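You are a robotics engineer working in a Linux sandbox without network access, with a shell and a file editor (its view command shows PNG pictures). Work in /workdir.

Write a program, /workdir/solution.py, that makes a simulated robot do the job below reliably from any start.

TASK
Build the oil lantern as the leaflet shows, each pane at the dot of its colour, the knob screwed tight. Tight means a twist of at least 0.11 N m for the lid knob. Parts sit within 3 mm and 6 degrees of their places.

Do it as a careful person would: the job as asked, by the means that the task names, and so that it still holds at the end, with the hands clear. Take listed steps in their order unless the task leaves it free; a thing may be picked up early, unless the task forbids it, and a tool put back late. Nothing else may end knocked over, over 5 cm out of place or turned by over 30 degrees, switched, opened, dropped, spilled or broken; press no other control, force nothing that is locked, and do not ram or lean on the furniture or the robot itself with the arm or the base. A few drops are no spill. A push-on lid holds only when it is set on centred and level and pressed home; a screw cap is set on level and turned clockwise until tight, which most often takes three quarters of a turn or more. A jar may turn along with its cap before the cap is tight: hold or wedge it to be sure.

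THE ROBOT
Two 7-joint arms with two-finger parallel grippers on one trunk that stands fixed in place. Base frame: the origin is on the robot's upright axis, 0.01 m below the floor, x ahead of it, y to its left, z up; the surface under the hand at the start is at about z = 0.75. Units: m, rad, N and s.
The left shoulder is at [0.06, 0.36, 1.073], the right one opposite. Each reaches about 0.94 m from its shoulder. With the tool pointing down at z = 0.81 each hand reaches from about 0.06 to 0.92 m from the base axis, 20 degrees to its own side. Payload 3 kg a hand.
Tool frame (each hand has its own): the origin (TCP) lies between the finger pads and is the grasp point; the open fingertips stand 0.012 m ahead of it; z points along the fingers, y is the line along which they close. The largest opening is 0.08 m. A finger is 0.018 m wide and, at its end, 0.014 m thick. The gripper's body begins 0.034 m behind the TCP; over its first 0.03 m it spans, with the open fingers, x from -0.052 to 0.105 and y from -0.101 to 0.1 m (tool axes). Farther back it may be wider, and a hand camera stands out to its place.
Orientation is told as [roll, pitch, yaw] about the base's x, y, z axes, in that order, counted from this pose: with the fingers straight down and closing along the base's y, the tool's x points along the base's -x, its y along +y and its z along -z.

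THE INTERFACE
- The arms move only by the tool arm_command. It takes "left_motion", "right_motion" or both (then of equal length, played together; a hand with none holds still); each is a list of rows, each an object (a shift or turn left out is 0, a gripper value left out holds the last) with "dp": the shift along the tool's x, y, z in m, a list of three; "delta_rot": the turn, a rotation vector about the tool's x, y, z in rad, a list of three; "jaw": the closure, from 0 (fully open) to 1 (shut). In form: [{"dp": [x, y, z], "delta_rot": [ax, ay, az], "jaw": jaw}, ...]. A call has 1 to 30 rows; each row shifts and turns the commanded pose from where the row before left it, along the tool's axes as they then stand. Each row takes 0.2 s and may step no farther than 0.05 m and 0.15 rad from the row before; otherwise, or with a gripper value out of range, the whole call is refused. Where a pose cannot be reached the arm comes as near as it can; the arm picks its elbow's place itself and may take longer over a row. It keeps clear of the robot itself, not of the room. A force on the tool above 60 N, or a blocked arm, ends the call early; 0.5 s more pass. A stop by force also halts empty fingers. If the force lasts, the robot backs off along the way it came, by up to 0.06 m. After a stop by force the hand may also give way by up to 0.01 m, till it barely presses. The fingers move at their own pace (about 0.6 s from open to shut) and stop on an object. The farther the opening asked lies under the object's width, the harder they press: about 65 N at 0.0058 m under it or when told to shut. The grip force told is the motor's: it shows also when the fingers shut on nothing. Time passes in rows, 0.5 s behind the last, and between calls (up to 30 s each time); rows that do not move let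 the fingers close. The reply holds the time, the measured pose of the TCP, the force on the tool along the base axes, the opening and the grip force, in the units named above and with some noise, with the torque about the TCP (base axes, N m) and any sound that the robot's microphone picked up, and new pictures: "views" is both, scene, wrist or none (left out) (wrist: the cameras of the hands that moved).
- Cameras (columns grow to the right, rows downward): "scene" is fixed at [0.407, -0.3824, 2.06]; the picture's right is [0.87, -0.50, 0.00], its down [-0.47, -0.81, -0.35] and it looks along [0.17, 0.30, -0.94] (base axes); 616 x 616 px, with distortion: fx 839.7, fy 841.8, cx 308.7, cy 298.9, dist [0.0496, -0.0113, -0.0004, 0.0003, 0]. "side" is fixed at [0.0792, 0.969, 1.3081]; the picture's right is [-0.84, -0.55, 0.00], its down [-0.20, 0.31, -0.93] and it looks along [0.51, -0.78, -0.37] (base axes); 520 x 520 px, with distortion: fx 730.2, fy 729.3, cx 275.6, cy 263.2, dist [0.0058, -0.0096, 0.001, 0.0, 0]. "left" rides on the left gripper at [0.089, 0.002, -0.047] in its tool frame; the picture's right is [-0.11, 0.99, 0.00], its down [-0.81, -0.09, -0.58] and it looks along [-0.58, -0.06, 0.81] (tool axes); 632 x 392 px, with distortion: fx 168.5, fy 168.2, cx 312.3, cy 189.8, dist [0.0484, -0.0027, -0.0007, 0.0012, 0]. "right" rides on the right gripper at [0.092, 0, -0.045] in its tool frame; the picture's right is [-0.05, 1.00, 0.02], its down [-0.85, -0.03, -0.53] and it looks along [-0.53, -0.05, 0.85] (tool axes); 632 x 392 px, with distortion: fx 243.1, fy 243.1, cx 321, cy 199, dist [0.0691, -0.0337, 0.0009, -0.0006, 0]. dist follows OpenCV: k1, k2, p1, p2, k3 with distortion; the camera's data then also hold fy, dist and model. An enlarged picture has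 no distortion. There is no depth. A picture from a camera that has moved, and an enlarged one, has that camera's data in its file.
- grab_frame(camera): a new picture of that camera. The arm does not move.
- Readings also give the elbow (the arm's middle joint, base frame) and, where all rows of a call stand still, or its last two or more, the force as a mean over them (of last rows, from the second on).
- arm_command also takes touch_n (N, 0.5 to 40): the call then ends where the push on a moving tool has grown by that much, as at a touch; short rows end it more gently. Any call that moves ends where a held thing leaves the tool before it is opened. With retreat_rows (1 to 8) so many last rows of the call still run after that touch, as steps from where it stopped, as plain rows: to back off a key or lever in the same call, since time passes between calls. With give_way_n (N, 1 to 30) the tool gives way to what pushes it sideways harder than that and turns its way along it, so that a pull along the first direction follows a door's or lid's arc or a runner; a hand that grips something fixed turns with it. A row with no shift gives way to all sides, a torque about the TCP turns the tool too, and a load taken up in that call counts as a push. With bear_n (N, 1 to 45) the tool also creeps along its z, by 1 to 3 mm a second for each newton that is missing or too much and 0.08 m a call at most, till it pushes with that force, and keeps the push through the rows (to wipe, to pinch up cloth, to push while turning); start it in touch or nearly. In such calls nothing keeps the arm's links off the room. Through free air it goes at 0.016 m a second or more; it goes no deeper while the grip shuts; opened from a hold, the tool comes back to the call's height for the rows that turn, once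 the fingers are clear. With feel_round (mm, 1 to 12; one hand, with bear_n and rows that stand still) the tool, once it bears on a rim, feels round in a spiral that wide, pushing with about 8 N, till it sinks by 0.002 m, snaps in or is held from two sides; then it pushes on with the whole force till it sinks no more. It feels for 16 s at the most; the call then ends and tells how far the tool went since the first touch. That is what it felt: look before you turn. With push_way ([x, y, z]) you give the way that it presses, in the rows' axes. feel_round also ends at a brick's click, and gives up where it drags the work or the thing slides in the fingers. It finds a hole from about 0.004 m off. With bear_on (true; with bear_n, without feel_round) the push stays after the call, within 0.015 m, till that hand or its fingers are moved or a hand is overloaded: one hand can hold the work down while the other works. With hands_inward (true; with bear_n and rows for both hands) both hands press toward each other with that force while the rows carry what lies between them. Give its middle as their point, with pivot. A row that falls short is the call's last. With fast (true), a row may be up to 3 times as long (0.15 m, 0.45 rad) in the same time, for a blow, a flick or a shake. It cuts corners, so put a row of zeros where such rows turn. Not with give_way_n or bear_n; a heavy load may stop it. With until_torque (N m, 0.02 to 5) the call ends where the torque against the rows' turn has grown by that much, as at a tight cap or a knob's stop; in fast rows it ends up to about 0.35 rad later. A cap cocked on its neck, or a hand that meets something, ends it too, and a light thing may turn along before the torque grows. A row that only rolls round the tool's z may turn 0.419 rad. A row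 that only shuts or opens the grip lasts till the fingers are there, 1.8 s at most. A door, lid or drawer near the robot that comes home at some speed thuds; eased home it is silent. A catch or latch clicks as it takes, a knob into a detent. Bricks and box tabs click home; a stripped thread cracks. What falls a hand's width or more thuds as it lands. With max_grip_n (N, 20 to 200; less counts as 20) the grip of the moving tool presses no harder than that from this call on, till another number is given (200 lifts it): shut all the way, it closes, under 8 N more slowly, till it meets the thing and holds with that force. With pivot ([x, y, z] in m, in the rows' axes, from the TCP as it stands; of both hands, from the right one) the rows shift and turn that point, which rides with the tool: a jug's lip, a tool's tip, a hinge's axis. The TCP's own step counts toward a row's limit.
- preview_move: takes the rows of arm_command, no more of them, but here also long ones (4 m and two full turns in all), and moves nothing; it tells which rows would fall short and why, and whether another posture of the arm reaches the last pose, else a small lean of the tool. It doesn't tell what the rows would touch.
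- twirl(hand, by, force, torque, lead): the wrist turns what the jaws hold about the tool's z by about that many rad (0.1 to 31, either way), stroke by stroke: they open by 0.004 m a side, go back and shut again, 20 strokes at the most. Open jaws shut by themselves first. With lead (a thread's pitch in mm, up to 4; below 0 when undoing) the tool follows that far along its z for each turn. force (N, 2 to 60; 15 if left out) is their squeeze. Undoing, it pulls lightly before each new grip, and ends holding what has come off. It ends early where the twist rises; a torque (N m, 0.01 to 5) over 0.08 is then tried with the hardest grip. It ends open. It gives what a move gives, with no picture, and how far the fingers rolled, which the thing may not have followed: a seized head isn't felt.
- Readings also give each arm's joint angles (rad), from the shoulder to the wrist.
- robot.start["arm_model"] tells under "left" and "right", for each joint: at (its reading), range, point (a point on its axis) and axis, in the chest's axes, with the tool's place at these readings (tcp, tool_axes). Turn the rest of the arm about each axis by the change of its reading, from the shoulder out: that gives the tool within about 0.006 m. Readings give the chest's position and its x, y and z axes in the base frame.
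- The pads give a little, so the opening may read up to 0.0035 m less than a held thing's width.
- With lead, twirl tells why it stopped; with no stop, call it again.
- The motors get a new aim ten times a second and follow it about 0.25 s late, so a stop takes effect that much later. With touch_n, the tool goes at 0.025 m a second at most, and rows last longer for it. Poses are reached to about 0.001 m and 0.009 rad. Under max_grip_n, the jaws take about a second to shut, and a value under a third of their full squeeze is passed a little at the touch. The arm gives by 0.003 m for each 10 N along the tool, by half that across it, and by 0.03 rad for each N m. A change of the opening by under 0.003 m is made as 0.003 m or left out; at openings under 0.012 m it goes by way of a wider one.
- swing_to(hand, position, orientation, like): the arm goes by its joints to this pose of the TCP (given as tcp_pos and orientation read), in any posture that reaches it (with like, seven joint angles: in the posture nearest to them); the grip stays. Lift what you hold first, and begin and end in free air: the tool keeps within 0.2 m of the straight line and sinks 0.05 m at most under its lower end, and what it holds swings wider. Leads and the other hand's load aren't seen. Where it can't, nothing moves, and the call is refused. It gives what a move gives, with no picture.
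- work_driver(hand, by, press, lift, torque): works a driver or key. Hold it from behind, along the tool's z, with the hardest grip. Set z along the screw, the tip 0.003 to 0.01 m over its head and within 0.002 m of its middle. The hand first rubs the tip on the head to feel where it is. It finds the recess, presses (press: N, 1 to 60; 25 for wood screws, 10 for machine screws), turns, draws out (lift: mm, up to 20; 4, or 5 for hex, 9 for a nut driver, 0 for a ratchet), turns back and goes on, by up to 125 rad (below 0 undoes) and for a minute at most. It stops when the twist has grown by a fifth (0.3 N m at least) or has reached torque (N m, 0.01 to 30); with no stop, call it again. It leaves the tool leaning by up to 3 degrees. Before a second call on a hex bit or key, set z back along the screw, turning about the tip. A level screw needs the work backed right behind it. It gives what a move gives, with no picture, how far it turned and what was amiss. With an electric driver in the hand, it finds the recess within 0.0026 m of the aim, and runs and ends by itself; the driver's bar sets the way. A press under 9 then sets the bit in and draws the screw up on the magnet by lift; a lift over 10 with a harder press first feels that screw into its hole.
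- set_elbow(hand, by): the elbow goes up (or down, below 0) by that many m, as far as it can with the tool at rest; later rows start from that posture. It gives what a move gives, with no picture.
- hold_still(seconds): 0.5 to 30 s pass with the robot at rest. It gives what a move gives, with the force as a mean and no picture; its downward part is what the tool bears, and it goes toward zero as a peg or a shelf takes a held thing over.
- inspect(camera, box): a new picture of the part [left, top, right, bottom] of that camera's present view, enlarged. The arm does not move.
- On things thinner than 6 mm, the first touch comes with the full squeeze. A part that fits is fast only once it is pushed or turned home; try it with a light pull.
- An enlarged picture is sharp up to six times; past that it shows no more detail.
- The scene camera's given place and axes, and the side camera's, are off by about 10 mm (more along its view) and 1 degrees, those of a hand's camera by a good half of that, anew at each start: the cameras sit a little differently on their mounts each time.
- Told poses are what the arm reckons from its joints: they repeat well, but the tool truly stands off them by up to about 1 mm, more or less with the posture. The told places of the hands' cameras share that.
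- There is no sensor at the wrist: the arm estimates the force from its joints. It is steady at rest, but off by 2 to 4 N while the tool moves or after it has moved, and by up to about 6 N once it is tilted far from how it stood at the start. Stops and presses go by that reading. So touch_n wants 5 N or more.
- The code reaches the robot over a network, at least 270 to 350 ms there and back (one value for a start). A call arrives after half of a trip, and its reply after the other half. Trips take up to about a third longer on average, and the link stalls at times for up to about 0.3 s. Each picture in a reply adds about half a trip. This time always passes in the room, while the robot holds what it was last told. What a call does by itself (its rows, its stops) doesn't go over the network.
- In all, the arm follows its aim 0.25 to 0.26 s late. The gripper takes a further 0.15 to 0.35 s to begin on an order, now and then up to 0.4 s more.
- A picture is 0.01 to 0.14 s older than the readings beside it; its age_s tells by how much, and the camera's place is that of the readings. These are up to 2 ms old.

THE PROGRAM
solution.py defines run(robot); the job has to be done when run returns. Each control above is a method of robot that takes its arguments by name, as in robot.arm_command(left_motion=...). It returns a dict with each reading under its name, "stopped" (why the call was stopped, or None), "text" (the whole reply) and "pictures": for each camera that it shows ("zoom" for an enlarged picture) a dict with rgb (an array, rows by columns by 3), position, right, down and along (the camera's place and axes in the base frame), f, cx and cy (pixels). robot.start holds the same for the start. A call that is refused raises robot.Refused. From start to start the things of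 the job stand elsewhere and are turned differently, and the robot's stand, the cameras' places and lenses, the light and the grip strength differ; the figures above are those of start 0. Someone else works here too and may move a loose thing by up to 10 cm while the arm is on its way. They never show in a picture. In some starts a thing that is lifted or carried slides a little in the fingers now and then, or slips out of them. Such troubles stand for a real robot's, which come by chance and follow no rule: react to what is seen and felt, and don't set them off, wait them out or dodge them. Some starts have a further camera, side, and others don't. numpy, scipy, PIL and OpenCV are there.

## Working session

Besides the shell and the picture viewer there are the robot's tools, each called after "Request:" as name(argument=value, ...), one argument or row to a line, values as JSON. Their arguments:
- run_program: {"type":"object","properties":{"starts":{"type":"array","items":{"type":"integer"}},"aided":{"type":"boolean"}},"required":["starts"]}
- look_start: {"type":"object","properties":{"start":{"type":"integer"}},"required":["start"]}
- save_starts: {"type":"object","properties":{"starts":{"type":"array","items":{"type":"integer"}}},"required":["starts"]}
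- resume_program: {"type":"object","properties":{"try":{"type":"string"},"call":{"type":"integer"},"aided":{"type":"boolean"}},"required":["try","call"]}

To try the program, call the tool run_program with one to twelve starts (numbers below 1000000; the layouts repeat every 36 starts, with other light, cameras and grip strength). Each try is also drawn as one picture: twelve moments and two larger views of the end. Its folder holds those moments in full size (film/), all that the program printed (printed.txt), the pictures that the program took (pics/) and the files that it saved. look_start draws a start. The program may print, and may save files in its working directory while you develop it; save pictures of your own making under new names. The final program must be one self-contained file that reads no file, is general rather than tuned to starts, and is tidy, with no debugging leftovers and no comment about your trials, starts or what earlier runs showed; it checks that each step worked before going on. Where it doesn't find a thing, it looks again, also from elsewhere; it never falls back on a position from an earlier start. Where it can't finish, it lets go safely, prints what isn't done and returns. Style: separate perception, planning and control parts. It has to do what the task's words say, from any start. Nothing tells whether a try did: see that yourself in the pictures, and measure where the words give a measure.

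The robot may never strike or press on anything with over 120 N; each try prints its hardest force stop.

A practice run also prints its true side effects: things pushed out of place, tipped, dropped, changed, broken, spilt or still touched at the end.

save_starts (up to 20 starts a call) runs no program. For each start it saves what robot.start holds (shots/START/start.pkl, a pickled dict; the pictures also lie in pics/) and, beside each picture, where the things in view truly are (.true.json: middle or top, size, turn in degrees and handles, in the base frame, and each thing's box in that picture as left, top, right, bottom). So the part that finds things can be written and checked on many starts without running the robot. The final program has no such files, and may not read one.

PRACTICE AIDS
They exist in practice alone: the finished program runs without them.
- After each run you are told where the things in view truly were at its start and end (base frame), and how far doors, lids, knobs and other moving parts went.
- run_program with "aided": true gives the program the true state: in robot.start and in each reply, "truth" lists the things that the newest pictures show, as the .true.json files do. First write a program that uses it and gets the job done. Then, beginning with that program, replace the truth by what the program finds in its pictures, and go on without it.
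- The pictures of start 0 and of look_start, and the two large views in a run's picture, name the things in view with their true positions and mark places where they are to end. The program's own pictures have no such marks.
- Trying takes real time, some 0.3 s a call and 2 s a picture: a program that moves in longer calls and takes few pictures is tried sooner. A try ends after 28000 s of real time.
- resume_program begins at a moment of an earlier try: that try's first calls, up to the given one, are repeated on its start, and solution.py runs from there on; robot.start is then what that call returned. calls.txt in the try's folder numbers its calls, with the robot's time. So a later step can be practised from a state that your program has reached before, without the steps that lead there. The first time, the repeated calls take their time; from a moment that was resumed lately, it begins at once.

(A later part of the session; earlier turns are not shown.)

```bash
cd /workdir && cat src/30* src/40*
```

```text
# ---------------------------------------------------------------------------
# Planning
# ---------------------------------------------------------------------------

SAFE_HEIGHT, CLUTTER_HEIGHT, FULL_STRETCH = 130 * MM, 85 * MM, 0.7165
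# The left hand without its fingers, as the low and high corners of boxes in the tool frame (mm).
HAND_BOXES = [[(-24, -105, -108), (24, 105, -31)], [(-56, -24, -84), (-20, 24, -39)],
              [(20, -23, -92), (114, 23, -36)], [(-46, -46, -150), (46, 46, -100)],
              [(-28, 40, -150), (28, 90, -100)]]
# A finger's half width, thickness and stretch along the tool (mm), from its tip back.
FINGER_STEPS = [(9, 14, -7, 12), (10, 19, -15, -7), (10, 26, -33, -15)]

Plan = namedtuple("Plan", "cost hand part pinch grip seat")


def cost_of(plan):
    return plan.cost


def shoulder(hand):
    return np.array([0.06, 0.36 * HANDS[hand], 1.073])


def tool_pose(p, yaw=0.0, pitch=0.0):
    return Pose(p, rot(UP * yaw) @ rot(EY * pitch) @ DOWN)


def parking(hand):
    return tool_pose((0.29, 0.53 * HANDS[hand], 1.05), 0.5 * HANDS[hand])


def tool_yaw(pose):
    turn = pose.R @ DOWN
    return np.arctan2(turn[1, 0] - turn[0, 1], turn[0, 0] + turn[1, 1])


def tool_tilt(pose):
    return np.pi - pose.lean


def roll(hand, pose):
    """About how far the last joint stands from the middle of its range."""
    return wrap(tool_yaw(pose) - bearing(pose.p - shoulder(hand)) + HANDS[hand] * np.pi / 4)


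def wrist(hand, pose):
    return pose(0.088 * unit(level(pose.local(shoulder(hand)))) - 0.207 * UP)


def stretch(hand, pose):
    return norm(wrist(hand, pose) - shoulder(hand))


def drawn_in(hand, pose):
    """The pose, brought level toward the shoulder as far as it is out of reach."""
    excess = np.clip(stretch(hand, pose) - FULL_STRETCH, 0, 0.1)
    return pose.shifted(1.3 * excess * unit(level(shoulder(hand) - pose.p)))


def posture_cost(hand, pose):
    """How awkward a pose and the way up from it are for the arm; infinite if out of reach."""
    reach, turn = max(stretch(hand, pose), stretch(hand, pose.shifted(0.1 * UP))), roll(hand, pose)
    tilt = tool_tilt(pose)
    if not 0.25 < reach < FULL_STRETCH or abs(turn) > 2.65 or tilt > 1.2 or pose.p[1] * HANDS[hand] < -0.33:
        return np.inf
    return (max(reach - 0.69, 0) / 0.02) ** 2 + (turn / 2.5) ** 4 + (tilt / 0.4) ** 2


def lookout(camera, point, distance, turn=0.0, pitch=0.0):
    """The tool pose from which a hand's camera has the point straight ahead."""
    tool = tool_pose((0, 0, 0), bearing(point - shoulder(camera.name)) + turn, pitch)
    return tool.shifted(point - (tool @ camera.mount)(UP * distance))


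def opening(part, pinch):
    return pinch.width * part.scale + pinch.play * MM


def last_drop(part, pinch, seat):
    """How far a part has to slide down by itself, where the fingers cannot follow it into the seat."""
    return max(seat.depth + 6 - pinch.tips, 0) * part.scale * pinch.edgewise


def grips(part, fineness=1):
    """Ways to hold a part, as (cost, pinch, tool pose in the part's frame), the plainest first."""
    ways = []
    for pinch in (LYING_PINCHES if part.lies else PINCHES).get(part.shape, ()):
        pitches = np.arange(pinch.pitches[0], pinch.pitches[1] + 1, 7.5 / fineness) * DEG
        for yaw, pitch in itertools.product(pinch.yaws, pitches):
            # The middle of the pads' ends lies on the part's axis, their lowest corner at the tips.
            corner = (4 * np.cos(pitch) + 9 * abs(np.sin(pitch))) * MM
            touch = np.array([*pinch.aside, pinch.tips]) * part.scale + UP * corner
            ways.append((pinch.cost + 2 * abs(pitch), pinch,
                         tool_pose(touch, yaw * DEG, pitch) @ Pose(-8 * MM * UP)))
    return sorted(ways, key=lambda way: way[0])


class Bulk:
    """The space that a hand takes up, with its jaws at an opening and with what it carries."""

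    def __init__(self, hand, width, load=()):
        boxes = [np.sort(np.multiply(box, (1, HANDS[hand], 1)), axis=0) * MM for box in HAND_BOXES]
        for (half, thick, back, front), side in itertools.product(FINGER_STEPS, (-1, 1)):
            box = np.array([(-half, 0, back), (half, thick, front)]) * MM + EY * width / 2
            boxes.append(np.sort(box * (1, side, 1), axis=0))
        if len(load):
            boxes.append([load.min(0), load.max(0)])
        self.hand, self.boxes = hand, np.array(boxes)
        self.corners = np.vstack([list(itertools.product(*box.T)) for box in self.boxes])

    def balls(self, pose):
        """The middles of balls that cover the wrist and the end of the forearm, and their radius."""
        middle = wrist(self.hand, pose)
        back = unit(shoulder(self.hand) - middle)
        inward = HANDS[self.hand] * unit(np.cross(back, pose.R[:, 2]))
        return middle + np.array([0 * back, 0.075 * inward, 0.11 * back]), 0.056

    def lowest(self, pose):
        middles, radius = self.balls(pose)
        return min(pose(self.corners)[:, 2].min(), middles[:, 2].min() - radius)

    def gaps(self, pose, points):
        """How far each of the points is from the hand."""
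        local, (middles, radius) = pose.local(points)[:, None], self.balls(pose)
        outside = local - np.clip(local, self.boxes[:, 0], self.boxes[:, 1])
        return np.minimum(norm(outside).min(1), norm(points[:, None] - middles).min(1) - radius)


class Room:
    """The things that a hand has to keep clear of: all in the world but the given parts."""

    FAR = 50 * MM

    def __init__(self, world, *without):
        parts = world.others(*without)
        self.table, self.mishaps = world.table, world.mishaps
        self.clutter = world.clutter + UP * CLUTTER_HEIGHT
        self.clouds = [part.cloud for part in parts]
        self.middles = np.array([part.middle for part in parts]).reshape(-1, 3)
        self.extents = np.array([part.extent for part in parts])
        self.margins = np.array([12 * MM * (part is world.leaflet) for part in parts])

    def gaps(self, bulk, pose, below=FAR):
        """The room left to each thing, but for what lies more than so far below the hand."""
        gaps, lowest = bulk.gaps(pose, self.middles) - self.extents, bulk.lowest(pose)
        for k in np.flatnonzero(gaps < self.FAR):
            cloud = self.clouds[k]
            gaps[k] = bulk.gaps(pose, cloud[cloud[:, 2] > lowest - below]).min(initial=1.0)
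        return np.append(gaps - self.margins, np.sign(lowest - self.table))

    def cost(self, bulk, pose):
        gaps = self.gaps(bulk, pose, below=0)
        if gaps.min() <= 0:
            return np.inf
        gaps = gaps[gaps < self.FAR]
        clutter = bulk.gaps(pose, self.clutter[norm(self.clutter - pose.p) < 0.2]).clip(0)
        again = [(norm(pose.p - other.p) / 0.03) ** 2 + (pose.angle_to(other) / 0.5) ** 2
                 for other in self.mishaps]
        return (np.sum(np.exp(-gaps / (4 * MM)) + 0.3 * np.exp(-gaps / (15 * MM)))
                + 1.2 * np.log1p(np.exp(-clutter / (10 * MM)).sum()) + 3 * np.exp(-np.array(again)).sum())

    def easiest(self, bulk, poses, limit=np.inf):
        """The cost and index of the best of these tool poses, if that is under the limit."""
        postures = [posture_cost(bulk.hand, pose) for pose in poses]
        choice = (np.inf, 0)
        for k in np.argsort(postures):
            if postures[k] < min(choice[0], limit):
                choice = min(choice, (postures[k] + self.cost(bulk, poses[k]), k))
        return choice

    def hover(self, bulk, pose):
        """The pose, raised till the hand is well over everything."""
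        pose = pose.shifted(UP * max(self.table + SAFE_HEIGHT - bulk.lowest(pose), 0))
        while self.gaps(bulk, drawn_in(bulk.hand, pose)).min() < 25 * MM:
            pose = pose.shifted(10 * MM * UP)
        return drawn_in(bulk.hand, pose)

    def route(self, bulk, start, goal):
        """Poses that lead up from the start, across in free air, and down to the goal."""
        def raised(pose):
            return drawn_in(hand, pose.shifted(UP * max(height - pose.p[2], 0)))

        hand = bulk.hand
        turn = sum(sign * (roll(hand, pose) + bearing(pose.p - shoulder(hand)))
                   for sign, pose in ((1, goal), (-1, start)))
        unturned = goal @ Pose(R=rot(UP * turn))
        length = norm(level(goal.p - start.p)) + 0.12 * (abs(turn) + start.angle_to(unturned))
        across = [start.toward(unturned, share) @ Pose(R=rot(-UP * turn * share))
                  for share in np.linspace(0, 1, int(length / (35 * MM)) + 2)]
        height = min(start.p[2], goal.p[2])
        if length > 20 * MM:
            height = max(self.hover(bulk, Pose(level(pose.p) + UP * height, pose.R)).p[2] for pose in across)
        lift = start.shifted(UP * np.clip(height - start.p[2], 0, 0.1))
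        return [drawn_in(hand, lift)] + [raised(pose) for pose in across] + [goal]


class Planner:
    """Chooses which part goes where, by which hand and with which grip."""

    DETOUR, DROP = 4, 20

    def __init__(self, world):
        self.world = world

    def direct(self, part, seat, limit=np.inf, fineness=1):
        """The best plan that takes the part to the seat in one go."""
        room, plan = Room(self.world, part), Plan(limit, None, part, None, None, seat)
        turns = symmetries(0 if part.shape.round else part.shape.turns, fineness)
        goals = [seat.pose @ turn for turn in symmetries(seat.turns)]
        for (cost, pinch, grip), hand in itertools.product(grips(part, fineness), HANDS):
            cost += self.DROP * (last_drop(part, pinch, seat) > 0)
            if cost < plan.cost:
                bulk, held = Bulk(hand, opening(part, pinch)), [turn @ grip for turn in turns]
                picking, k = room.easiest(bulk, [part.pose @ pose for pose in held], plan.cost - cost)
                cost += picking
                if cost < plan.cost:
                    cost += room.easiest(bulk, [goal @ held[k] for goal in goals], plan.cost - cost)[0]
                    plan = min(plan, Plan(cost, hand, part, pinch, held[k], seat), key=cost_of)
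        return plan

    def placing(self, arm, seat):
        """The cost and the turn with which the part that the arm holds goes best into the seat."""
        part, turns = arm.held, symmetries(seat.turns)
        end = seat.pose.shifted(UP * last_drop(part, arm.pinch, seat))
        cost, k = Room(self.world, part).easiest(Bulk(arm.hand, opening(part, arm.pinch)),
                                                 [end @ turn @ arm.grip for turn in turns])
        return cost, turns[k]

    def rests(self, part):
        """Free places where the part can be set down for a while, standing or lying as it is."""
        world = self.world
        if part.shape in LYING and not part.lies:
            return world.free(world.slots_for(part))
        taken = level(np.vstack([other.cloud for other in world.others(part)] + [world.clutter]))
        spots = [Pose((x, y, world.table)) for x in np.arange(0.45, 0.7, 0.04)
                 for y in np.arange(-0.32, 0.33, 0.04)]
        finds = [(min(norm(taken - level(spot.p)).min(), 0.15) - abs(spot.p[1]) / 10, spot) for spot in spots]
        poses = [spot for room, spot in distinct(finds, 0.12)[:4] if room > part.radius + 10 * MM]
        if part.lies:
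            poses = [pose @ turn @ stances(part)[0] for pose in poses[:2] for turn in symmetries(4)]
        return [Seat.on_table(pose) for pose in poses]

    def by_rest(self, part, seat, limit, fineness=1, meanwhile=()):
        """The best first leg to a rest, at the cost of both; meanwhile, other parts move to seats."""
        plan = Plan(limit, None, part, None, None, seat)
        for rest in self.rests(part) if limit > self.DETOUR else ():
            with self.world.supposing([*meanwhile, (part, rest)]):
                second = self.direct(part, seat, plan.cost - self.DETOUR)
            if second.hand:
                first = self.direct(part, rest, plan.cost - self.DETOUR - second.cost, fineness)
                if first.hand:
                    plan = first._replace(cost=first.cost + second.cost + self.DETOUR)
        return plan

    def choose(self, wants):
        """The best next move toward one of the wants (part, seat), by way of a rest if need be."""
        plan = Plan(np.inf, *[None] * 5)
        for fineness in (1, 3):
            for way, (part, seat) in itertools.product((self.direct, self.by_rest), wants):
                plan = min(plan, way(part, seat, plan.cost, fineness), key=cost_of)
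            if plan.hand:
                return plan
        raise Trouble(f"no hand can bring the {wants[0][0].name} to its place")

    def forethought(self, part, seat, meanwhile):
        """A plan that sets the part elsewhere now, if what is built meanwhile would hem it in."""
        with self.world.supposing(meanwhile):
            later = self.by_rest(part, seat, self.direct(part, seat).cost).cost
        return self.by_rest(part, seat, later - 1, meanwhile=meanwhile)

# ---------------------------------------------------------------------------
# Control
# ---------------------------------------------------------------------------

FULL_OPENING = 80 * MM
# Under a push the commanded pose lies deeper than the tool, and the tool creeps outward (m/N).
SINKING, CREEP = 0.55 * MM, 0.11 * MM


def rows_between(start, end, step, turn_step=0.14):
    turn = rotvec(start.R.T @ end.R)
    count = int(max(norm(end.p - start.p) / step, norm(turn) / turn_step)) + 1
    return [{"dp": ((end.p - start.p) @ start.toward(end, k / count).R / count).tolist(),
             "delta_rot": (turn / count).tolist()} for k in range(count)]


class Arm:
    """One arm: its readings, its commanded pose (aim), and the part that it holds in its grip."""

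    def __init__(self, robot, hand):
        self.robot, self.hand = robot, hand
        self.held = self.grip = self.pinch = None
        self.note(robot.start, astray=True)
        self.camera = Camera(robot, hand, self)

    def note(self, reply, astray):
        """Takes in the readings; where the arm has gone astray, the aim starts anew from them."""
        position, angles, self.width, self.torque, self.elbow = (
            np.array(reply[f"{self.hand}_{name}"], float)
            for name in ("tcp_pos", "orientation", "width", "wrist_torque", "elbow"))
        self.pose = Pose(position, Rotation.from_euler("xyz", angles).as_matrix() @ DOWN)
        if astray:
            self.aim, self.arrivals = self.pose, 1
        if self.held:
            self.held.pose = self.pose @ self.grip.inverse()
            if self.width < max(self.pinch.width * self.held.scale - 6 * MM, 1 * MM):
                part, self.held = self.held, None
                raise Lost(part)

    def call(self, control, **arguments):
        """Runs one of the robot's controls; tells whether it was stopped."""
        try:
            reply = control(**arguments)
        except self.robot.Refused as refusal:
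            raise Trouble(f"the {self.hand} arm refused: {refusal}") from None
        self.note(reply, astray=reply["stopped"] or "feel_round" in arguments)
        return bool(reply["stopped"])

    def bulk(self, width=None):
        load = self.grip.local(self.held.at(Pose()).cloud) if self.held else ()
        return Bulk(self.hand, self.width if width is None else width, load)

    def command(self, rows, **options):
        """Plays the rows; tells whether they were cut short."""
        return any(self.call(self.robot.arm_command, **{f"{self.hand}_motion": rows[k:k + 30]}, **options)
                   for k in range(0, len(rows), 30))

    def follow(self, poses, step=45 * MM, width=None, **options):
        """Goes through the poses, setting the jaws after the first; tells whether it was stopped."""
        legs = [rows_between(start, end, step) for start, end in zip([self.aim, *poses], poses)]
        if width is not None:
            legs[1][0]["jaw"] = 1 - min(width / FULL_OPENING, 1)
        self.aim = poses[-1]
        return self.command(sum(legs, []), **options)

    def move(self, *poses, **options):
        """Goes through the poses in free air."""
        if self.follow(poses, **options):
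            raise Trouble(f"the {self.hand} hand met something on its way")
        off = norm(self.pose.p - self.aim.p) > 2.5 * MM or self.pose.angle_to(self.aim) > 1.2 * DEG
        self.arrivals = 1 if off else min(self.arrivals + 1, 8)
        self.aim = self.aim.toward(self.pose, 1 / self.arrivals)
        if norm(self.pose.p - poses[-1].p) > 8 * MM or self.pose.angle_to(poses[-1]) > 3 * DEG:
            raise Trouble(f"the {self.hand} hand falls short")

    def raise_elbow(self):
        """Brings the elbow back up if it has wandered to a side, where joints run into their ends."""
        sideways = unit(np.cross(UP, wrist(self.hand, self.pose) - shoulder(self.hand)))
        for _ in range(2):
            if abs((self.elbow - shoulder(self.hand)) @ sideways) > 50 * MM:
                self.call(self.robot.set_elbow, hand=self.hand, by=0.3)

    def settle(self, pose, within):
        """Goes to a nearby pose, and closer if need be."""
        for _ in range(3):
            self.move(pose, step=20 * MM)
            if norm(level(self.pose.p - pose.p)) < within:
                return

    def touch(self, pose, force=6, step=3 * MM):
        """Goes slowly down toward the pose till it meets something; tells whether it did."""
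        met = self.follow([Pose(level(pose.p) + UP * self.aim.p[2], pose.R), pose], step, touch_n=force)
        if met:
            self.aim = Pose(level(pose.p) + UP * self.pose.p[2], pose.R)
        return met

    def lower(self, pose):
        """Goes down to the pose, ready to stop at anything in the way."""
        if self.touch(pose, 9, 5 * MM) and self.pose.p[2] > pose.p[2] + 2 * MM:
            raise Trouble(f"the {self.hand} hand met something below it")

    def feel(self, force, width):
        """Presses down and feels round for the way in."""
        self.command([{}, {}], bear_n=force, feel_round=width / MM,
                     push_way=(-UP @ self.aim.R).tolist())

    @contextmanager
    def bearing_down(self, force):
        """For a while, presses the tool straight down where it stands."""
        place = self.pose.p
        shift = -CREEP * force * unit(level(place - shoulder(self.hand)))
        for _ in range(2):
            self.command([{"dp": (shift @ self.aim.R / 4).tolist()}] * 4 + [{}], bear_n=force)
            self.aim, shift = self.aim.shifted(shift), level(place - self.pose.p)
        self.aim = self.aim.shifted(-UP * SINKING * force)
        try:
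            yield
        finally:
            self.follow([Pose(level(place) + UP * self.pose.p[2], self.aim.R)], step=4 * MM)

    def wring(self, angle, **options):
        """Rolls the tool clockwise; tells the torque that is read against that."""
        count = int(abs(angle) / 0.4) + 1
        self.aim = self.aim @ Pose(R=rot(UP * angle))
        self.command([{"delta_rot": [0, 0, angle / count]}] * count, **options)
        return self.torque[2]

    def open(self, width):
        self.held = None
        self.command([{"jaw": 1 - min(width / FULL_OPENING, 1)}])

    def shut(self, part, pinch):
        """Grips the part, and makes sure that something of its width is between the pads."""
        self.command([{"jaw": 1}], max_grip_n=pinch.force)
        if not -3.5 * MM < self.width - pinch.width * part.scale < 1.5 * MM or self.width < MM:
            self.open(opening(part, pinch))
            raise Trouble(f"the grip missed the {part.name}")

    def hold(self, part, pinch):
        self.shut(part, pinch)
        self.held, self.pinch, self.grip = part, pinch, part.pose.inverse() @ self.pose
```

```bash
cd /workdir && cat src/50* src/60*
```

```text
# ---------------------------------------------------------------------------
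# Job
# ---------------------------------------------------------------------------

WORK_AREA = np.array([0.65, 0, 0]), np.array([0.36, 0.62])
# Ways for a hand to look at a point: the camera's distance, and the turn and pitch of the hand.
GAUGING = [(0.38, 0, 0), (0.27, 0.9, -0.3), (0.24, 1.4, 0.1), (0.24, 2.1, 0.5), (0.24, 2.9, 0.6),
           (0.29, 0, -0.4), (0.24, -2.9, 0.6), (0.24, -2.1, 0.5), (0.24, -1.4, 0.1), (0.27, -0.9, -0.3)]
FROM_SIDES = [(0.29, 1.3, 0.15), (0.29, 0, 0.1), (0.29, -1.3, 0.15)]
FROM_ABOVE = (0.38, 0, 0.3)
SEARCHING = [(0.5, 0.38), (0.76, 0.38), (0.74, 0.1), (0.5, 0.1)]


class Body:
    """The robot as a whole: moves one hand at a time through the room."""

    def __init__(self, robot, world):
        self.world, self.scene = world, Camera(robot, "scene")
        self.arms = {hand: Arm(robot, hand) for hand in HANDS}

    def nearest(self, point):
        return min(self.arms.values(), key=lambda arm: norm(point - shoulder(arm.hand)))

    def carry(self, arm, goal, width=None):
        route = Room(self.world, arm.held).route(arm.bulk(width), arm.aim, goal)
        arm.move(*route, width=width)
        arm.raise_elbow()

    def park(self, but=None):
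        for arm in self.arms.values():
            if arm is not but and norm(arm.aim.p - parking(arm.hand).p) > 20 * MM:
                self.carry(arm, parking(arm.hand))

    def go(self, arm, goal, width=None):
        self.park(but=arm)
        self.carry(arm, goal, width)

    def go_over(self, arm, pose, width=None):
        self.go(arm, Room(self.world, arm.held).hover(arm.bulk(width), pose), width)

    def look_at(self, arm, point, distance, turn, pitch):
        """Points a hand's camera at the point, from nearer the shoulder if need be; False if it can't."""
        bulk, room = arm.bulk(FULL_OPENING), Room(self.world)
        homeward = unit(np.cross(UP, shoulder(arm.hand) - point))
        for lean, farther in ((0, 0), (0.05, 0.04), (0.2, 0.02), (0.35, 0.05), (0.5, 0.08)):
            pose = lookout(arm.camera, point, distance + farther, turn, pitch).turned(homeward * lean, point)
            if (posture_cost(arm.hand, pose) < 6 and room.gaps(bulk, pose).min() > 40 * MM
                    and bulk.lowest(pose) > self.world.table + SAFE_HEIGHT):
                with suppress(Trouble):
                    self.go(arm, pose, FULL_OPENING)
                    return True
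        return False


class Scout:
    """Finds the parts and keeps track of them."""

    def __init__(self, body, world):
        self.body, self.world = body, world
        self.ruled_out = {part: [] for part in world.kit}

    def frames(self):
        """Whole pictures of the work area, first from the scene camera, then from the hands."""
        self.body.park()
        yield self.body.scene, self.body.scene.frame(), WORK_AREA
        for arm, (x, y) in itertools.product(self.body.arms.values(), SEARCHING):
            middle = np.array([x, y * HANDS[arm.hand], 0])
            if self.body.look_at(arm, middle + UP * self.world.table, *FROM_ABOVE):
                yield arm.camera, arm.camera.frame(), (middle, 0.22)

    def sight_base(self, camera, guess, doubt):
        """A view of the base, its support there, and the base as it appears in it."""
        view = camera.zoom(guess, doubt + 5 * MM)
        sight = guess.middle - view.pose.p
        finds = [spot(view, guess.at(guess.pose.shifted(sight * share)), np.arange(-4, 5, 2) * DEG,
                      doubt, 2 * MM)[0] for share in np.linspace(-1, 1, 7) * doubt / 0.4]
        seen = guess.at(best(finds)[1])
        free = freedom((3, 3, norm(sight) * 30), (1, 1, 2), view.pose.R)
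        for reach in (4 * MM, 1.5 * MM):
            seen.pose = fit([view], seen, free, reach=reach)
        return view, support(view, seen), seen

    def first_sight(self):
        world = self.world
        for camera, frame, (middle, half) in self.frames():
            if not camera.arm:
                world.leaflet.pose = find_leaflet(frame, world.table)
            guesses = [Part("base", BASE, Pose(middle + UP * world.table), scale * MM)
                       for scale in (0.94, 0.98, 1.02, 1.06, 1.1)]
            _, pose, guess = best([(*spot(frame, guess, yaws_of(guess, 3 * MM), half, 3 * MM)[0], guess)
                                   for guess in guesses])
            view, score, seen = self.sight_base(camera, guess.at(pose), 15 * MM)
            if score > BASE.sure:
                return guess.at(pose), (camera, view, seen)
        raise Trouble("the base is not to be seen")

    def find_base(self):
        """Finds the base, its size and the colours of its dots, and gauges the cameras on it."""
        world, colours = self.world, []
        guess, sight = self.first_sight()
        gauge = Gauge(guess)

        def take_in(camera, view, seen):
            base = gauge.add(camera, view, seen)
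            world.found(world.base, base.pose)
            world.table, view.white = base.pose.p[2], camera.white
            world.resize(base.scale)
            colours.append(dot_colours(view, seen))

        take_in(*sight)
        for arm in self.body.arms.values():
            before = len(colours)
            for way in GAUGING:
                if self.body.look_at(arm, world.base.middle, *way):
                    doubt = (40 if len(colours) < before + 2 else 12) * MM
                    view, score, seen = self.sight_base(arm.camera, world.base, doubt)
                    if score > BASE.sure:
                        take_in(arm.camera, view, seen)
            if len(colours) < before + 4:
                raise Trouble(f"the {arm.hand} camera does not show the base well enough")
        world.dots = np.median(colours, axis=0)

    def survey(self):
        """Seeks the things that are missing, after a check on where the other loose ones are."""
        world = self.world
        if not world.missing:
            return
        if world.dots is None:
            self.find_base()
        for camera, frame, area in self.frames():
            if not camera.arm:
                world.leaflet.pose = find_leaflet(frame, world.table)
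                for part in world.others(world.leaflet):
                    if not part.seat and not world.load(part) and not self.sees(camera, part, 8 * MM):
                        world.missing.append(part)
            for part in [part for part in world.kit if part in world.missing]:
                self.seek(camera, frame, area, part)
            if not world.missing:
                return
        self.ruled_out[world.missing[0]].clear()
        raise Trouble(f"the {world.missing[0].name} is not to be seen")

    def seek(self, camera, frame, area, part):
        """Takes a closer look at the places in a whole picture that look most like the part."""
        world = self.world
        model, others = world.looks(part)
        model.pose = Pose.upright(area[0] + UP * world.table, part.pose.yaw) @ stances(part)[0]
        cell = np.clip(model.radius / 25, 1.6 * MM, 2.5 * MM)
        taken = level(np.vstack([other.cloud for other in others] + self.ruled_out[part]))
        room = 0.8 * min(model.shape.high[:2]) * part.scale
        places = [model.at(pose) for _, pose in spot(frame, model, yaws_of(model, 1.5 * cell), area[1], cell, 20)]
        places = [place for place in places
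                  if norm(taken - level(place.middle)).min() > room and not world.behind_leaflet(place.middle)]
        finds = [(part.shape.sure + 0.15, None)]
        for place in places[:5]:
            view = camera.zoom(place, 20 * MM)
            score, pose = recognise(view, place, others, 6 * MM, 20 * DEG)
            finds.append((score, self.by_dots(view, pose) if part is world.base else pose))
            if score > 0.72:
                break
        if best(finds)[1]:
            world.found(part, best(finds)[1])

    def by_dots(self, view, pose):
        """Of the six ways round that the base may stand in this pose, the one that its dots show."""
        def agreement(pose):
            return np.sum(chroma(dot_colours(view, self.world.base.at(pose))) * chroma(self.world.dots))

        return max((pose @ turn for turn in symmetries(6)), key=agreement)

    def map_clutter(self):
        """Notes where things stand that do not belong to the kit."""
        world, body = self.world, self.body
        body.park()
        views = [body.scene.frame()]
        for arm in body.arms.values():
            outermost = max(world.kit, key=lambda part: part.pose.p[1] * HANDS[arm.hand])
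            if body.look_at(arm, np.array([0.68, outermost.pose.p[1], world.table]), *FROM_ABOVE):
                views.append(arm.camera.frame())
        world.clutter = np.vstack([find_clutter(view, world.table, world.others()) for view in views])

    def name_panes(self):
        """Tells the panes' colours, from above and from a few sides."""
        world, rack = self.world, self.world.pane_rack

        def tints(camera):
            view = camera.zoom(world.looks(rack)[0], 10 * MM)
            return [tint(view, pane, world.others(pane)) for pane in world.panes]

        arm, colours = self.body.nearest(rack.pose.p), []
        for turn in (-0.9, -0.3, 0.3, 0.9):
            if self.body.look_at(arm, rack.middle, 0.33, turn, -0.15):
                if self.sees(arm.camera, rack, 40 * MM, 5 * DEG):
                    colours.append(tints(arm.camera))
        if len(colours) < 2:
            raise Lost(rack)
        for pane, colour in zip(world.panes, name_colours(np.median(colours, axis=0))):
            pane.name = f"{colour} pane"

    def sees(self, camera, part, half=0.0, turn=0.0):
        """Whether the part is about where it is believed to be; a hand's camera notes where exactly."""
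        model, others = self.world.looks(part)
        score, pose = recognise(camera.zoom(model, half + 5 * MM), model, others, half, turn)
        if score > part.shape.sure and camera.arm:
            self.world.move(part, pose)
        return score > part.shape.sure

    def locate(self, camera, part, half=0.0, turn=0.0):
        """Measures where a part is, after the thing that it stands in."""
        root = part.root
        if not (self.sees(camera, root, 8 * MM, 15 * DEG) or self.sees(camera, root, 25 * MM, 20 * DEG)):
            raise Lost(root)
        if part is not root and not self.sees(camera, part, half, turn):
            raise Lost(part)

    def check_grip(self, arm):
        """Measures how the held part sits in the hand."""
        part = arm.held
        part.pose = part.pose.shifted(arm.pose.R[:, 2] * part.extent / 4)
        view = arm.camera.zoom(part, 8 * MM + part.extent / 3)
        part.pose = arm.pose @ arm.grip.inverse()
        score, pose = recognise_held(view, part, arm.pose, self.world.others(part))
        if score > 0.3:
            part.pose, arm.grip = pose, pose.inverse() @ arm.pose

    def find_again(self, part, seats):
        """Finds a part that was moved or has slipped: near its last place, or else anywhere."""
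        if not self.look_round(part, seats):
            self.ruled_out[part].append(part.middle)
            self.world.missing.append(part)
            self.survey()
            if part.lies:
                self.look_round(part, seats)

    def look_round(self, part, seats):
        """Seeks the part round its last place, from several sides: in one of the seats, or loose."""
        world, part.seat = self.world, None
        model, others = world.looks(part)
        place = level(part.middle)
        loose = [model.at(Pose.upright(place + UP * top, part.pose.yaw) @ stances(part)[0])
                 for top in world.tops_near(part)]
        arm = self.body.nearest(place)
        views = [arm.camera.zoom(loose[0], 0.11) for way in FROM_SIDES
                 if self.body.look_at(arm, loose[0].middle, *way)]
        if not views:
            return False
        for seat in world.free(seats):
            if norm(level(seat.pose.p) - place) < 25 * MM:
                root = seat.holder.root
                world.move(root, fit(views, world.looks(root)[0], freedom((2, 2, 1), (0, 0, 2)),
                                     world.looks(root)[1], reach=4 * MM))
                model.pose, model.seat = seat.nearest(part.pose), seat
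                score, pose = best(recognise_from_sides(views, start, others) for start in model.leanings())
                if score > part.shape.sure and seat.holds(pose):
                    world.found(part, pose, seat)
                    return True
        finds = [find for start in loose for find in search(views, start, others, 0.12)]
        _, pose = best([(part.shape.sure + 0.08, None)] + finds)
        if pose:
            world.found(part, self.by_dots(views[0], pose) if part is world.base else pose)
        return bool(pose)


class Builder:
    """Takes the leaflet's steps in their order."""

    TRIES = 7
    # The knob: a stroke's angle, the twist that counts as tight, and the push of each stroke.
    STROKE, TWIST = 4.6, 0.17
    RUNNING, TESTING = [15] * 7, [24, 30, 38, 45]

    def __init__(self, robot):
        self.world = World()
        self.body, self.planner = Body(robot, self.world), Planner(self.world)
        self.scout = Scout(self.body, self.world)
        self.steps, self.lost, self.tight = [], None, False

    def build(self):
        scout = self.scout
        for action in (scout.survey, scout.map_clutter, scout.name_panes, self.lay_out_steps, self.make_room):
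            self.persist(action)
        self.assemble()

    def assemble(self):
        for _ in range(3 * len(self.world.kit)):
            if self.tight:
                return self.body.park()
            self.persist(self.advance)
        raise Trouble("the work does not get on")

    def lay_out_steps(self):
        """Lists for each step its parts, with the seats that each may take."""
        world, base = self.world, self.world.base
        sockets = [Seat(base, socket, TENON, bearing(socket), 3) for socket in SOCKETS]
        sockets.sort(key=lambda seat: -seat.pose.p[0])
        sides = {f"{colour} pane": Seat(base, (a + b) / 2, POST_HEIGHT + 12, bearing(b - a), 2)
                 for colour, a, b in zip(name_colours(world.dots), SOCKETS, np.roll(SOCKETS, -1, 0))}
        self.steps = [
            {world.dish: [Seat(base, UP * RECESS_FLOOR, BASE_TOP - RECESS_FLOOR)]},
            {world.cup: [Seat(world.dish, UP * 3, 12)]},
            {world.candle: [Seat(world.cup, UP * 2.8, 19.6)]},
            {post: sockets for post in world.posts},
            {pane: [sides[pane.name]] for pane in world.panes},
            {world.crown: [Seat(base, UP * (BASE_TOP + POST_HEIGHT), 12.4, turns=6)]},
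            {world.bowl: [Seat(world.crown, UP * -0.4, 10.5)]},
            {world.lid: [Seat(world.bowl, UP * 15.8, 5.8)]},
            {world.knob: [Seat(world.lid, UP * 28, 4.6)]}]

    def undone(self):
        """Step by step, the parts that are not yet in place, each with a free seat."""
        steps = [[(part, self.world.free(seats)[0]) for part, seats in step.items() if part.seat not in seats]
                 for step in self.steps]
        return [wants for wants in steps if wants]

    def persist(self, action):
        for tries_left in reversed(range(self.TRIES)):
            try:
                self.recover()
                return action()
            except Trouble as trouble:
                if not tries_left:
                    raise
                if isinstance(trouble, Lost):
                    self.lost = trouble.part

    def recover(self):
        """Puts down what a hand still holds, and finds what is lost or missing."""
        for arm in self.body.arms.values():
            if arm.held:
                self.put_down(arm)
        if self.lost:
            part, self.lost = self.lost, None
            seats = sum((step.get(part, []) for step in self.steps), self.world.slots_for(part))
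            self.scout.find_again(part, seats)
        self.scout.survey()

    @contextmanager
    def attempt(self, pose):
        """Notes the tool pose as one to avoid, should something go wrong there."""
        try:
            yield
        except Trouble:
            self.world.mishaps.append(pose)
            raise

    def make_room(self):
        """Moves the parts away from the base that the growing lantern would hem in."""
        moves = [(part, seats[k % len(seats)]) for step in self.steps
                 for k, (part, seats) in enumerate(step.items())]
        for k, (part, seat) in enumerate(moves):
            if not part.seat and k > 2:
                plan = self.planner.forethought(part, seat, moves[:k])
                if plan.hand:
                    self.bring([(part, plan.seat)])

    def advance(self):
        """Takes the next step; a part that has fallen over first goes back into its rack."""
        if not self.undone():
            return self.tighten()
        wants = []
        for part, seat in self.undone()[0]:
            seats = self.world.free(self.world.slots_for(part)) if part.lies else [seat]
            wants += [(part, seat) for seat in seats]
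        self.bring(wants)

    def bring(self, wants):
        """Brings one of the parts to its seat, or nearer to it."""
        for _ in range(4):
            plan = self.planner.choose(wants)
            arm, part, believed = self.body.arms[plan.hand], plan.part, plan.part.pose
            with self.attempt(believed @ plan.grip):
                self.body.go_over(arm, believed @ plan.grip, opening(part, plan.pinch))
                self.scout.locate(arm.camera, part, 5 * MM, np.pi)
                if norm(part.pose.p - believed.p) < 4 * MM and part.pose.angle_to(believed) < 5 * DEG:
                    self.take(arm, plan)
            if arm.held:
                return self.put(arm, plan.seat)
            wants = [want for want in wants if want[0] is part]
        raise Trouble(f"the {part.name} cannot be measured")

    def take(self, arm, plan):
        part = plan.part
        tips = arm.bulk().lowest(part.pose @ plan.grip)
        arm.lower((part.pose @ plan.grip).shifted(UP * (part.cloud[:, 2].max() - tips + 6 * MM)))
        if not self.scout.sees(arm.camera, part, 4 * MM, 5 * DEG):
            raise Lost(part)
        goal = part.pose @ plan.grip
        arm.settle(Pose(level(goal.p) + UP * arm.aim.p[2], goal.R), MM)
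        if part.lies:
            arm.touch(goal.shifted(-3 * MM * UP))
        else:
            arm.lower(goal)
        arm.hold(part, plan.pinch)
        depth, part.seat = part.seat.depth if part.seat else 0, None
        arm.move(arm.aim.shifted(UP * (depth + 10) * part.scale), step=8 * MM)

    def put(self, arm, seat):
        """Sets the held part into the seat, lets go, and looks whether it sits right."""
        part = arm.held
        cost, turn = self.planner.placing(arm, seat)
        if cost == np.inf:
            raise Trouble(f"the {part.name} cannot be set in as it is held")
        with self.attempt(seat.pose @ turn @ arm.grip):
            self.insert(arm, seat, turn)
            arm.open(opening(part, arm.pinch))
            part.pose, part.seat = seat.pose @ turn, seat if seat.holder.shape else None
            arm.move(arm.aim.shifted(UP * 35 * MM), step=12 * MM)
            self.scout.locate(arm.camera, part, 0 if part.root is self.world.base else 4 * MM)
            if part.seat and not seat.holds(part.pose):
                raise Lost(part)

    def insert(self, arm, seat, turn):
        """Lowers the part into the seat; where it stands on the rim, aims anew, then feels round."""
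        def goal(height):
            return (seat.pose @ turn @ arm.grip).shifted(UP * height)

        def look(*search):
            if seat.holder.shape:
                self.scout.locate(arm.camera, seat.holder, *search)
            self.scout.check_grip(arm)

        mouth, end = seat.depth * arm.held.scale, last_drop(arm.held, arm.pinch, seat)
        home = end + (min(0.55 * mouth, 4 * MM) or 4 * MM)
        self.body.go_over(arm, goal(mouth + 35 * MM))
        look(5 * MM, np.pi)
        arm.lower(goal(mouth + 15 * MM))
        # The knob's thread may catch at a mere touch; drawing back would then lift the lid.
        for push in (10, 12, 15) if arm.held.shape is KNOB else (0, 0, 8, 12, 25):
            look()
            arm.settle(goal(mouth + 12 * MM), 0.7 * MM)
            arm.touch(goal(end - 3 * MM))
            if push and arm.pose.p[2] > goal(home).p[2]:
                arm.feel(push, 2.5 * MM)
            if arm.pose.p[2] < goal(home).p[2]:
                return
            arm.move(Pose(level(arm.aim.p) + UP * max(goal(mouth + 15 * MM).p[2], arm.aim.p[2] + 10 * MM),
                          arm.aim.R), step=8 * MM)
        raise Trouble(f"the {arm.held.name} does not go in")

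    def put_down(self, arm):
        rests = self.planner.rests(arm.held)
        if not rests:
            raise Trouble(f"there is no room for the {arm.held.name}")
        self.put(arm, min(rests, key=lambda rest: self.planner.placing(arm, rest)[0]))

    def tighten(self):
        """Screws the knob down. Pressing on it keeps the lid from turning along."""
        knob, pinch = self.world.knob, PINCHES[KNOB][0]
        arm = self.body.nearest(knob.pose.p)
        width = opening(knob, pinch)

        def start():
            pose = tool_pose(knob.point(UP * (pinch.tips + 1)) + 12 * MM * UP)
            return pose.turned(UP * (self.STROKE / 2 - roll(arm.hand, pose)))

        def twist(**options):
            return np.mean([arm.wring(0.06, **options) for _ in range(20)])

        self.body.go_over(arm, start(), width)
        self.scout.locate(arm.camera, self.world.lid, 5 * MM, np.pi)
        arm.wring(self.STROKE / 2)
        idle, tight = twist(), False
        for press in self.RUNNING + self.TESTING:
            arm.wring(roll(arm.hand, arm.aim) - self.STROKE / 2)
            self.scout.sees(arm.camera, self.world.lid, 4 * MM, np.pi)
            self.scout.sees(arm.camera, knob, 2 * MM)
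            arm.lower(start())
            arm.shut(knob, pinch)
            with arm.bearing_down(press):
                arm.wring(self.STROKE / 2 if press in self.TESTING else self.STROKE, bear_n=press)
                tight = press in self.TESTING and twist(bear_n=press) - idle > self.TWIST
            arm.open(width)
            if tight:
                break
        arm.move(arm.aim.shifted(UP * 35 * MM), step=12 * MM)
        if not tight:
            raise Trouble("the knob does not get tight")
        self.scout.locate(arm.camera, self.world.lid, 4 * MM, np.pi)
        self.tight = True

    def give_up(self, reason):
        """Sets down what is held, takes the hands away, and tells what is left to do."""
        for arm in self.body.arms.values():
            with suppress(Trouble):
                if arm.held:
                    self.put_down(arm)
            with suppress(Trouble):
                if arm.held:
                    arm.touch(arm.aim.shifted(UP * (self.world.table - arm.aim.p[2])))
                    arm.open(opening(arm.held, arm.pinch))
        with suppress(Trouble):
            self.body.park()
        left = [f"setting in the {part.name}" for wants in self.undone() for part, _ in wants]
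        left += [] if self.tight else ["tightening the knob"]
        print(f"Stopped: {reason}. Not done: {', '.join(left) if self.steps else 'all of the job'}.")


def run(robot):
    builder = Builder(robot)
    try:
        builder.build()
    except Exception as reason:
        builder.give_up(reason)
```

```bash
cd /workdir && cat dev/ed.py dev/res.sh dev/wrap.py dev/drop.py dev/dg.py dev/plansim.py; ls dev
```

```text
def sub(f,a,b):
    import glob
    f=glob.glob(f'/workdir/src/{f}*')[0] if not f.startswith('/') else f
    s=open(f).read();assert s.count(a)==1,(f,s.count(a),a);open(f,'w').write(s.replace(a,b))
def between(f,a,b,new):
    import glob
    f=glob.glob(f'/workdir/src/{f}*')[0] if not f.startswith('/') else f
    s=open(f).read();i=s.index(a);j=s.index(b,i+1) if b else len(s);open(f,'w').write(s[:i]+new+s[j:])
# res.sh [run call]
if [ -n "$1" ]; then A=",resume=('$1',$2)"; fi
cat > /workdir/solution.py <<F
import sys; sys.path.insert(0,'/workdir/dev')
import wrap
def run(robot): wrap.run(robot$A)
F
"""dev wrapper: logs + overlays + snapshots"""
import sys,os,pickle,time,traceback,glob
sys.path.insert(0,'/workdir/dev')
import lib as L
from lib import np,cv2,MM,DEG
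class Log:
    n=0;t=0;truth=[];k=0;robot=None;views=[];sides=[]
def log(*a): print(f'{Log.n:3d} {Log.t:5.0f}',*a,file=Log.f,flush=True)
class Proxy:
    def __getattr__(s,name):
        if name.startswith('__'): raise AttributeError(name)
        f=getattr(Log.robot,name)
        if name in('start','Refused'): return f
        def g(**k):
            r=f(**k);Log.n+=1;Log.t=r.get('time_s',Log.t)
            if r.get('truth') and r.get('pictures'): Log.truth=r['truth']
            if name not in('inspect','grab_frame'):
                h=k.get('hand') or ('left' if 'left_motion' in k else 'right')
                print(Log.n,h,r.get(h+'_tcp_pos'),r.get(h+'_orientation'),r.get(h+'_joint angles'),r.get(h+'_elbow'),file=open('joints.txt','a'))
                extra=[l.replace("the force on the tool changed by as much as was asked; the commanded pose now lies on the row's line, as far along as the tool got",'touch') for l in r['text'].split('\n') if not l.startswith(('left_','right_','time_s','chest','left joints','right joints','stops so far'))]
                if name=='set_elbow': log('   elbow',r.get(h+'_elbow'))
                elif extra: log('   !',h,r.get(h+'_tcp_pos'),r.get(h+'_ft_force'),r.get(h+'_width'),*extra)
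            return r
        return g
def hook(owner,name,after,before=None):
    f=getattr(owner,name)
    def g(*a,**k):
        if before: before(*a,**k)
        t=time.process_time()
        try: r=f(*a,**k)
        except L.Trouble as e:
            if not hasattr(e,'told'): e.told=1;log('TROUBLE',name,e)
            raise
        Log.dt=time.process_time()-t
        if after: after(r,*a,**k)
        return r
    setattr(owner,name,g)
def terr(part):
    key=part.name if 'pane' in part.name or 'rack' in part.name else {'lid':'pierced','candle':'votive'}.get(part.name,part.name)
    C=[np.array(t['centre']) for t in Log.truth if key in t['name']]
    if not C: return ''
    c=min(C,key=lambda c:L.norm(c-part.middle));return 'true'+str(((part.point((0,0,(part.shape.low[2]+part.shape.high[2])/2))-c)/MM).round(1))
def shown(kind,r,view,part,others,**extra):
    Log.k+=1;p=part.at(r[1])
    log(f'  #{Log.k} {kind} {part.name} {r[0]:.2f} d{((p.pose.p-part.pose.p)/MM).round(1)} r{(L.rotvec(p.pose.R@part.pose.R.T)/DEG).round(1)}',terr(p),f'{Log.dt:.1f}s')
    im=L.overlay(view,[p],others);cv2.putText(im,f'{part.name} {r[0]:.2f}',(5,im.shape[0]-8),0,0.6,(0,255,255),2);cv2.imwrite(f'ov/{Log.k}.jpg',im)
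    kept,view.kept=view.kept,{}
    pickle.dump((kind,view,(part.name,part.pose,part.scale,bool(part.seat),len(part.shape.solids)),[(o.name,o.pose,o.scale) for o in others],r,extra,terr(p)),open(f'ov/{Log.k}.pkl','wb'));view.kept=kept
def install():
    hook(L,'recognise',lambda r,v,p,o,*a:shown('see',r,v,p,o,args=a))
    hook(L,'recognise_held',lambda r,v,p,t,o:shown('held',r,v,p,o,tool=t))
    hook(L.Scout,'sight_base',lambda r,s,c,g,d:shown('gauge '+c.name,(r[1],r[2].pose),r[0],g,()))
    hook(L.Scout,'find_base',lambda r,s:log('BASE',s.world.base.pose.p,round(s.world.base.scale*1e3,4),[round(t['size'][0]/.1418,3) for t in Log.robot.start.get('truth',[]) if 'crown' in t['name']],L.name_colours(s.world.dots),[(c.fix.p/MM,L.rotvec(c.fix.R)/DEG) for c in [a.camera for a in s.body.arms.values()]]))
    hook(L.Scout,'name_panes',lambda r,s:log('PANES',[(p.name,terr(p)) for p in s.world.panes]))
    hook(L.Planner,'choose',lambda p,s,w:log(f'PLAN {p.part.name} {p.hand} cost {p.cost:.1f} w{p.pinch.width} tilt {L.tool_tilt(p.part.pose@p.grip)/DEG:.0f} roll {L.roll(p.hand,p.part.pose@p.grip):.1f} at {p.part.pose.p} -> {p.seat.holder.name} {Log.dt:.1f}s'))
    hook(L.Arm,'settle',lambda r,a,p,w:log('   settle',((a.pose.p-p.p)/MM).round(1),(L.rotvec(a.pose.R@p.R.T)/DEG).round(1)))
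    hook(L.Arm,'touch',lambda r,a,p,*x:log('   touched' if r else '   reached',((a.pose.p-p.p)/MM).round(1),(L.rotvec(a.pose.R@p.R.T)/DEG).round(1)))
    hook(L.Arm,'shut',lambda r,a,p,*x,**k:log('   shut',p.name,(a.width/p.scale).round(1)))
    def putting(b,a,s): Log.part=a.held
    hook(L.Builder,'put',lambda r,b,a,s:log('PLACED',Log.part.name,((Log.part.pose.p-s.pose.p)/MM).round(1),s.holder.name),putting)
    hook(L.Builder,'give_up',None,lambda b,r:log('SAY give up',traceback.format_exc() if not isinstance(r,L.Trouble) else r))
    def sides(r,vs,p,o):
        Log.sides.append((r,vs,p,o))
    def rounded(r,s,p,seats):
        if Log.sides:
            r_,vs,q,o=max(Log.sides,key=lambda x:x[0][0])
            for v in vs: shown('side',r_,v,q,o)
        log('ROUND',p.name,r,bool(p.seat),p.pose.p,round(p.pose.lean/DEG),[round(float(x[0][0]),2) for x in Log.sides],f'{Log.dt:.0f}s');Log.sides.clear()
    hook(L,'recognise_from_sides',sides);hook(L.Scout,'look_round',rounded)
    def clut(r,v,t,k):
        Log.k+=1;im=v.rgb[...,::-1].copy()
        for u in v.project(r): cv2.circle(im,tuple(int(a) for a in u),1,(255,0,255),-1)
        cv2.imwrite(f'ov/{Log.k}.jpg',im);log(f'  #{Log.k} clutter',len(r))
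    hook(L,'find_clutter',clut)
    hook(L.Arm,'wring',lambda r,a,ang,**k:log('   wring',round(ang,1),k,a.pose.p,r) if abs(ang)>.1 else print(r,end=' ',file=Log.f))
    def snap(b,*a): pickle.dump((b,Log.k),open(f'snap/{Log.n}.pkl','wb'));log('---')
    hook(L.Builder,'recover',None,snap);hook(L.Builder,'advance',None)
def named(name):
    return getattr(L,(name if 'rack' in name else name.split()[-1]).upper().replace(' ','_'))
def load(path):
    b,k=pickle.load(open(path,'rb'))
    for p in b.world.kit+[b.world.leaflet]: p.shape=named(p.name)
    return b,k
def run(robot,resume=None,job=None):
    Log.robot=robot;Log.f=open('log.txt','w');os.makedirs('ov',exist_ok=True);os.makedirs('snap',exist_ok=True);install();t=time.time()
    try:
        if resume:
            b,Log.k=load(f'/workdir/runs/{resume[0]}/snap/{resume[1]}.pkl');Log.n=resume[1]
            (job or L.Builder.assemble)(b)
        elif job: job(L.Builder(Proxy()))
        else: L.run(Proxy())
        log('END')
    except Exception: log(traceback.format_exc())
    log('real',round(time.time()-t),'cpu',round(time.process_time()));print(' '*3000)
import wrap as W,os
from wrap import L,np
def run(robot,picks=None,resume=None):
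    rng=np.random.default_rng(int(os.getcwd().split('start')[-1])+int(os.getcwd().split('/')[-1][:3])*100);count={};done=set()
    picks=picks or {('post',1),('post',4),('pane',2),('pane',5)}|{(n,0) for n in rng.choice(['cup','candle','crown','bowl','lid','knob'],2,False)}
    f=L.Body.go_over
    def g(body,arm,pose,width=None):
        part=arm.held
        if part and part not in done:
            done.add(part);kind=part.name.split()[-1];count[kind]=count.get(kind,-1)+1
            if (kind,count[kind]) in picks:
                room=L.Room(body.world,part);route=room.route(arm.bulk(),arm.aim,room.hover(arm.bulk(),pose))
                route=route[:max(3,int(len(route)*rng.uniform(.35,.85)))]
                rows=sum((L.rows_between(a,b,.045) for a,b in zip([arm.aim,*route],route)),[]);rows[max(len(rows)-3,0)]['jaw']=max(0,1-(arm.width+.012)/.08)
                arm.held=None;arm.command(rows);arm.aim=arm.pose;part.pose=arm.pose@arm.grip.inverse();W.log('TROUBLE x DROP',part.name);e=L.Lost(part);e.told=1;raise e
        return f(body,arm,pose,width)
    L.Body.go_over=g
    def assemble(b):
        fails=0
        while not b.tight and fails<4:
            try: b.persist(b.advance)
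            except L.Trouble as e:
                fails+=1;w=b.world
                bad=w.missing[:1] or [p for ws in b.undone()[:1] for p,_ in ws][:1]
                W.log('TROUBLE x FAILED',[p.name for p in bad])
                if any(a.held for a in b.body.arms.values()): raise
                for p in bad:
                    for s in b.steps: s.pop(p,None)
                    if p in w.missing: w.missing.remove(p);w.kit.remove(p)
                    if p.name in('cup','crown','bowl','lid','knob'):
                        if p.name!='cup': return
                        b.steps[2].clear()
        b.body.park()
    L.Builder.assemble=assemble;L.Builder.TRIES=4
    W.run(robot,resume=resume,job=assemble if resume else None)
"""digest of run logs"""
import sys,glob,re,collections
for d in sorted(glob.glob(f'/workdir/runs/{sys.argv[1]}*'),key=lambda d:int(d.split('start')[1])):
    T=open(d+'/log.txt').read().split('\n');o=[];seen=collections.Counter()
    def once(n,t):
        key=re.sub(r'[\d.]+','',t);seen[key]+=1
        if seen[key]<3: o.append(f'<{n} {t}>')
    for l in T:
        l=re.sub(r' stops so far: \d+, the hardest at \d+ N','',l);w=l.split()
        if 'PLACED' in l: o.append(w[3][:3])
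        elif 'TROUBLE' in l: once(w[0],' '.join(w[4:]).replace('the ',''))
        elif 'went since' in l: o.append('~')
        elif ' ! ' in l and not l.endswith('touch'):
            t=l[l.rindex(']')+2:].replace('out of reach, approached as far as the arm can','short')[:75]
            if ' ' in t: once(w[0],t)
        elif 'END' in l or ' real ' in l or 'Error' in l or 'SAY' in l: o.append(l[-130:] if 'END' not in l else 'END')
    print(d[14:],' '.join(o)[:1100])
from lib import *
import wrap as W
def fresh(d):
    F=sorted(glob.glob(d+'/snap/*'),key=lambda f:int(f.split('/')[-1][:-4]))
    for f in F:
        o,_=W.load(f)
        if o.steps: break
    else: return None
    b=Builder.__new__(Builder);w=b.world=World();b.planner=Planner(w);w.resize(o.world.base.scale);w.missing=[];w.table=o.world.table;w.leaflet.pose=o.world.leaflet.pose;w.clutter=o.world.clutter
    for p,q in zip(w.kit,o.world.kit): p.pose,p.name=q.pose,q.name
    w.dots=o.world.dots
    if isinstance(w.dots,list): w.dots=np.array([cv2.cvtColor(np.uint8([[[HUES[n]//2,255,255]]]),cv2.COLOR_HSV2RGB)[0,0] for n in w.dots],float)
    b.lay_out_steps();b.o=[]
    def bring(wants):
        p=b.planner.choose(wants);tl=tool_tilt(p.part.pose@p.grip)/DEG
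        b.o.append(f"{p.part.name[:3]}:{p.hand[0].upper()}{p.cost:.0f}"+(f'/{tl:.0f}' if tl>9 else '')+('e' if p.pinch.edgewise else '*' if p.pinch.cost else '')+('>'+p.seat.holder.name[-4:] if p.seat.holder.root is not w.base else ''))
        p.part.pose=p.seat.pose;p.part.seat=p.seat if p.seat.holder.shape else None
    b.bring=bring
    return b
if __name__=='__main__':
  for d in sorted(sum((glob.glob(f'/workdir/runs/{a}') for a in sys.argv[1:]),[])):
    b=fresh(d);t=time.time()
    if not b: continue
    try:
      b.make_room()
      while b.undone() and len(b.o)<30: b.advance()
    except Trouble as e: b.o.append(str(e))
    print(d[14:],*[x for x in b.o if len(x)>6 or x[-1]>'2'],round(time.time()-t))
__pycache__
cal0.py
cal4.pkl
dg.py
drop.py
ed.py
exp3.py
exp4.py
held.py
lg.sh
lib.py
meas.py
meas2.py
mont.py
ov.sh
plansim.py
pr.sh
res.sh
sheet.py
src_022
stats.py
sv.py
t1.py
t10.py
t11.py
t12.py
t2.py
t3.py
t4.py
t5.py
t6.py
t7.py
t8.py
t9.py
why.py
wrap.py
xl.py
```

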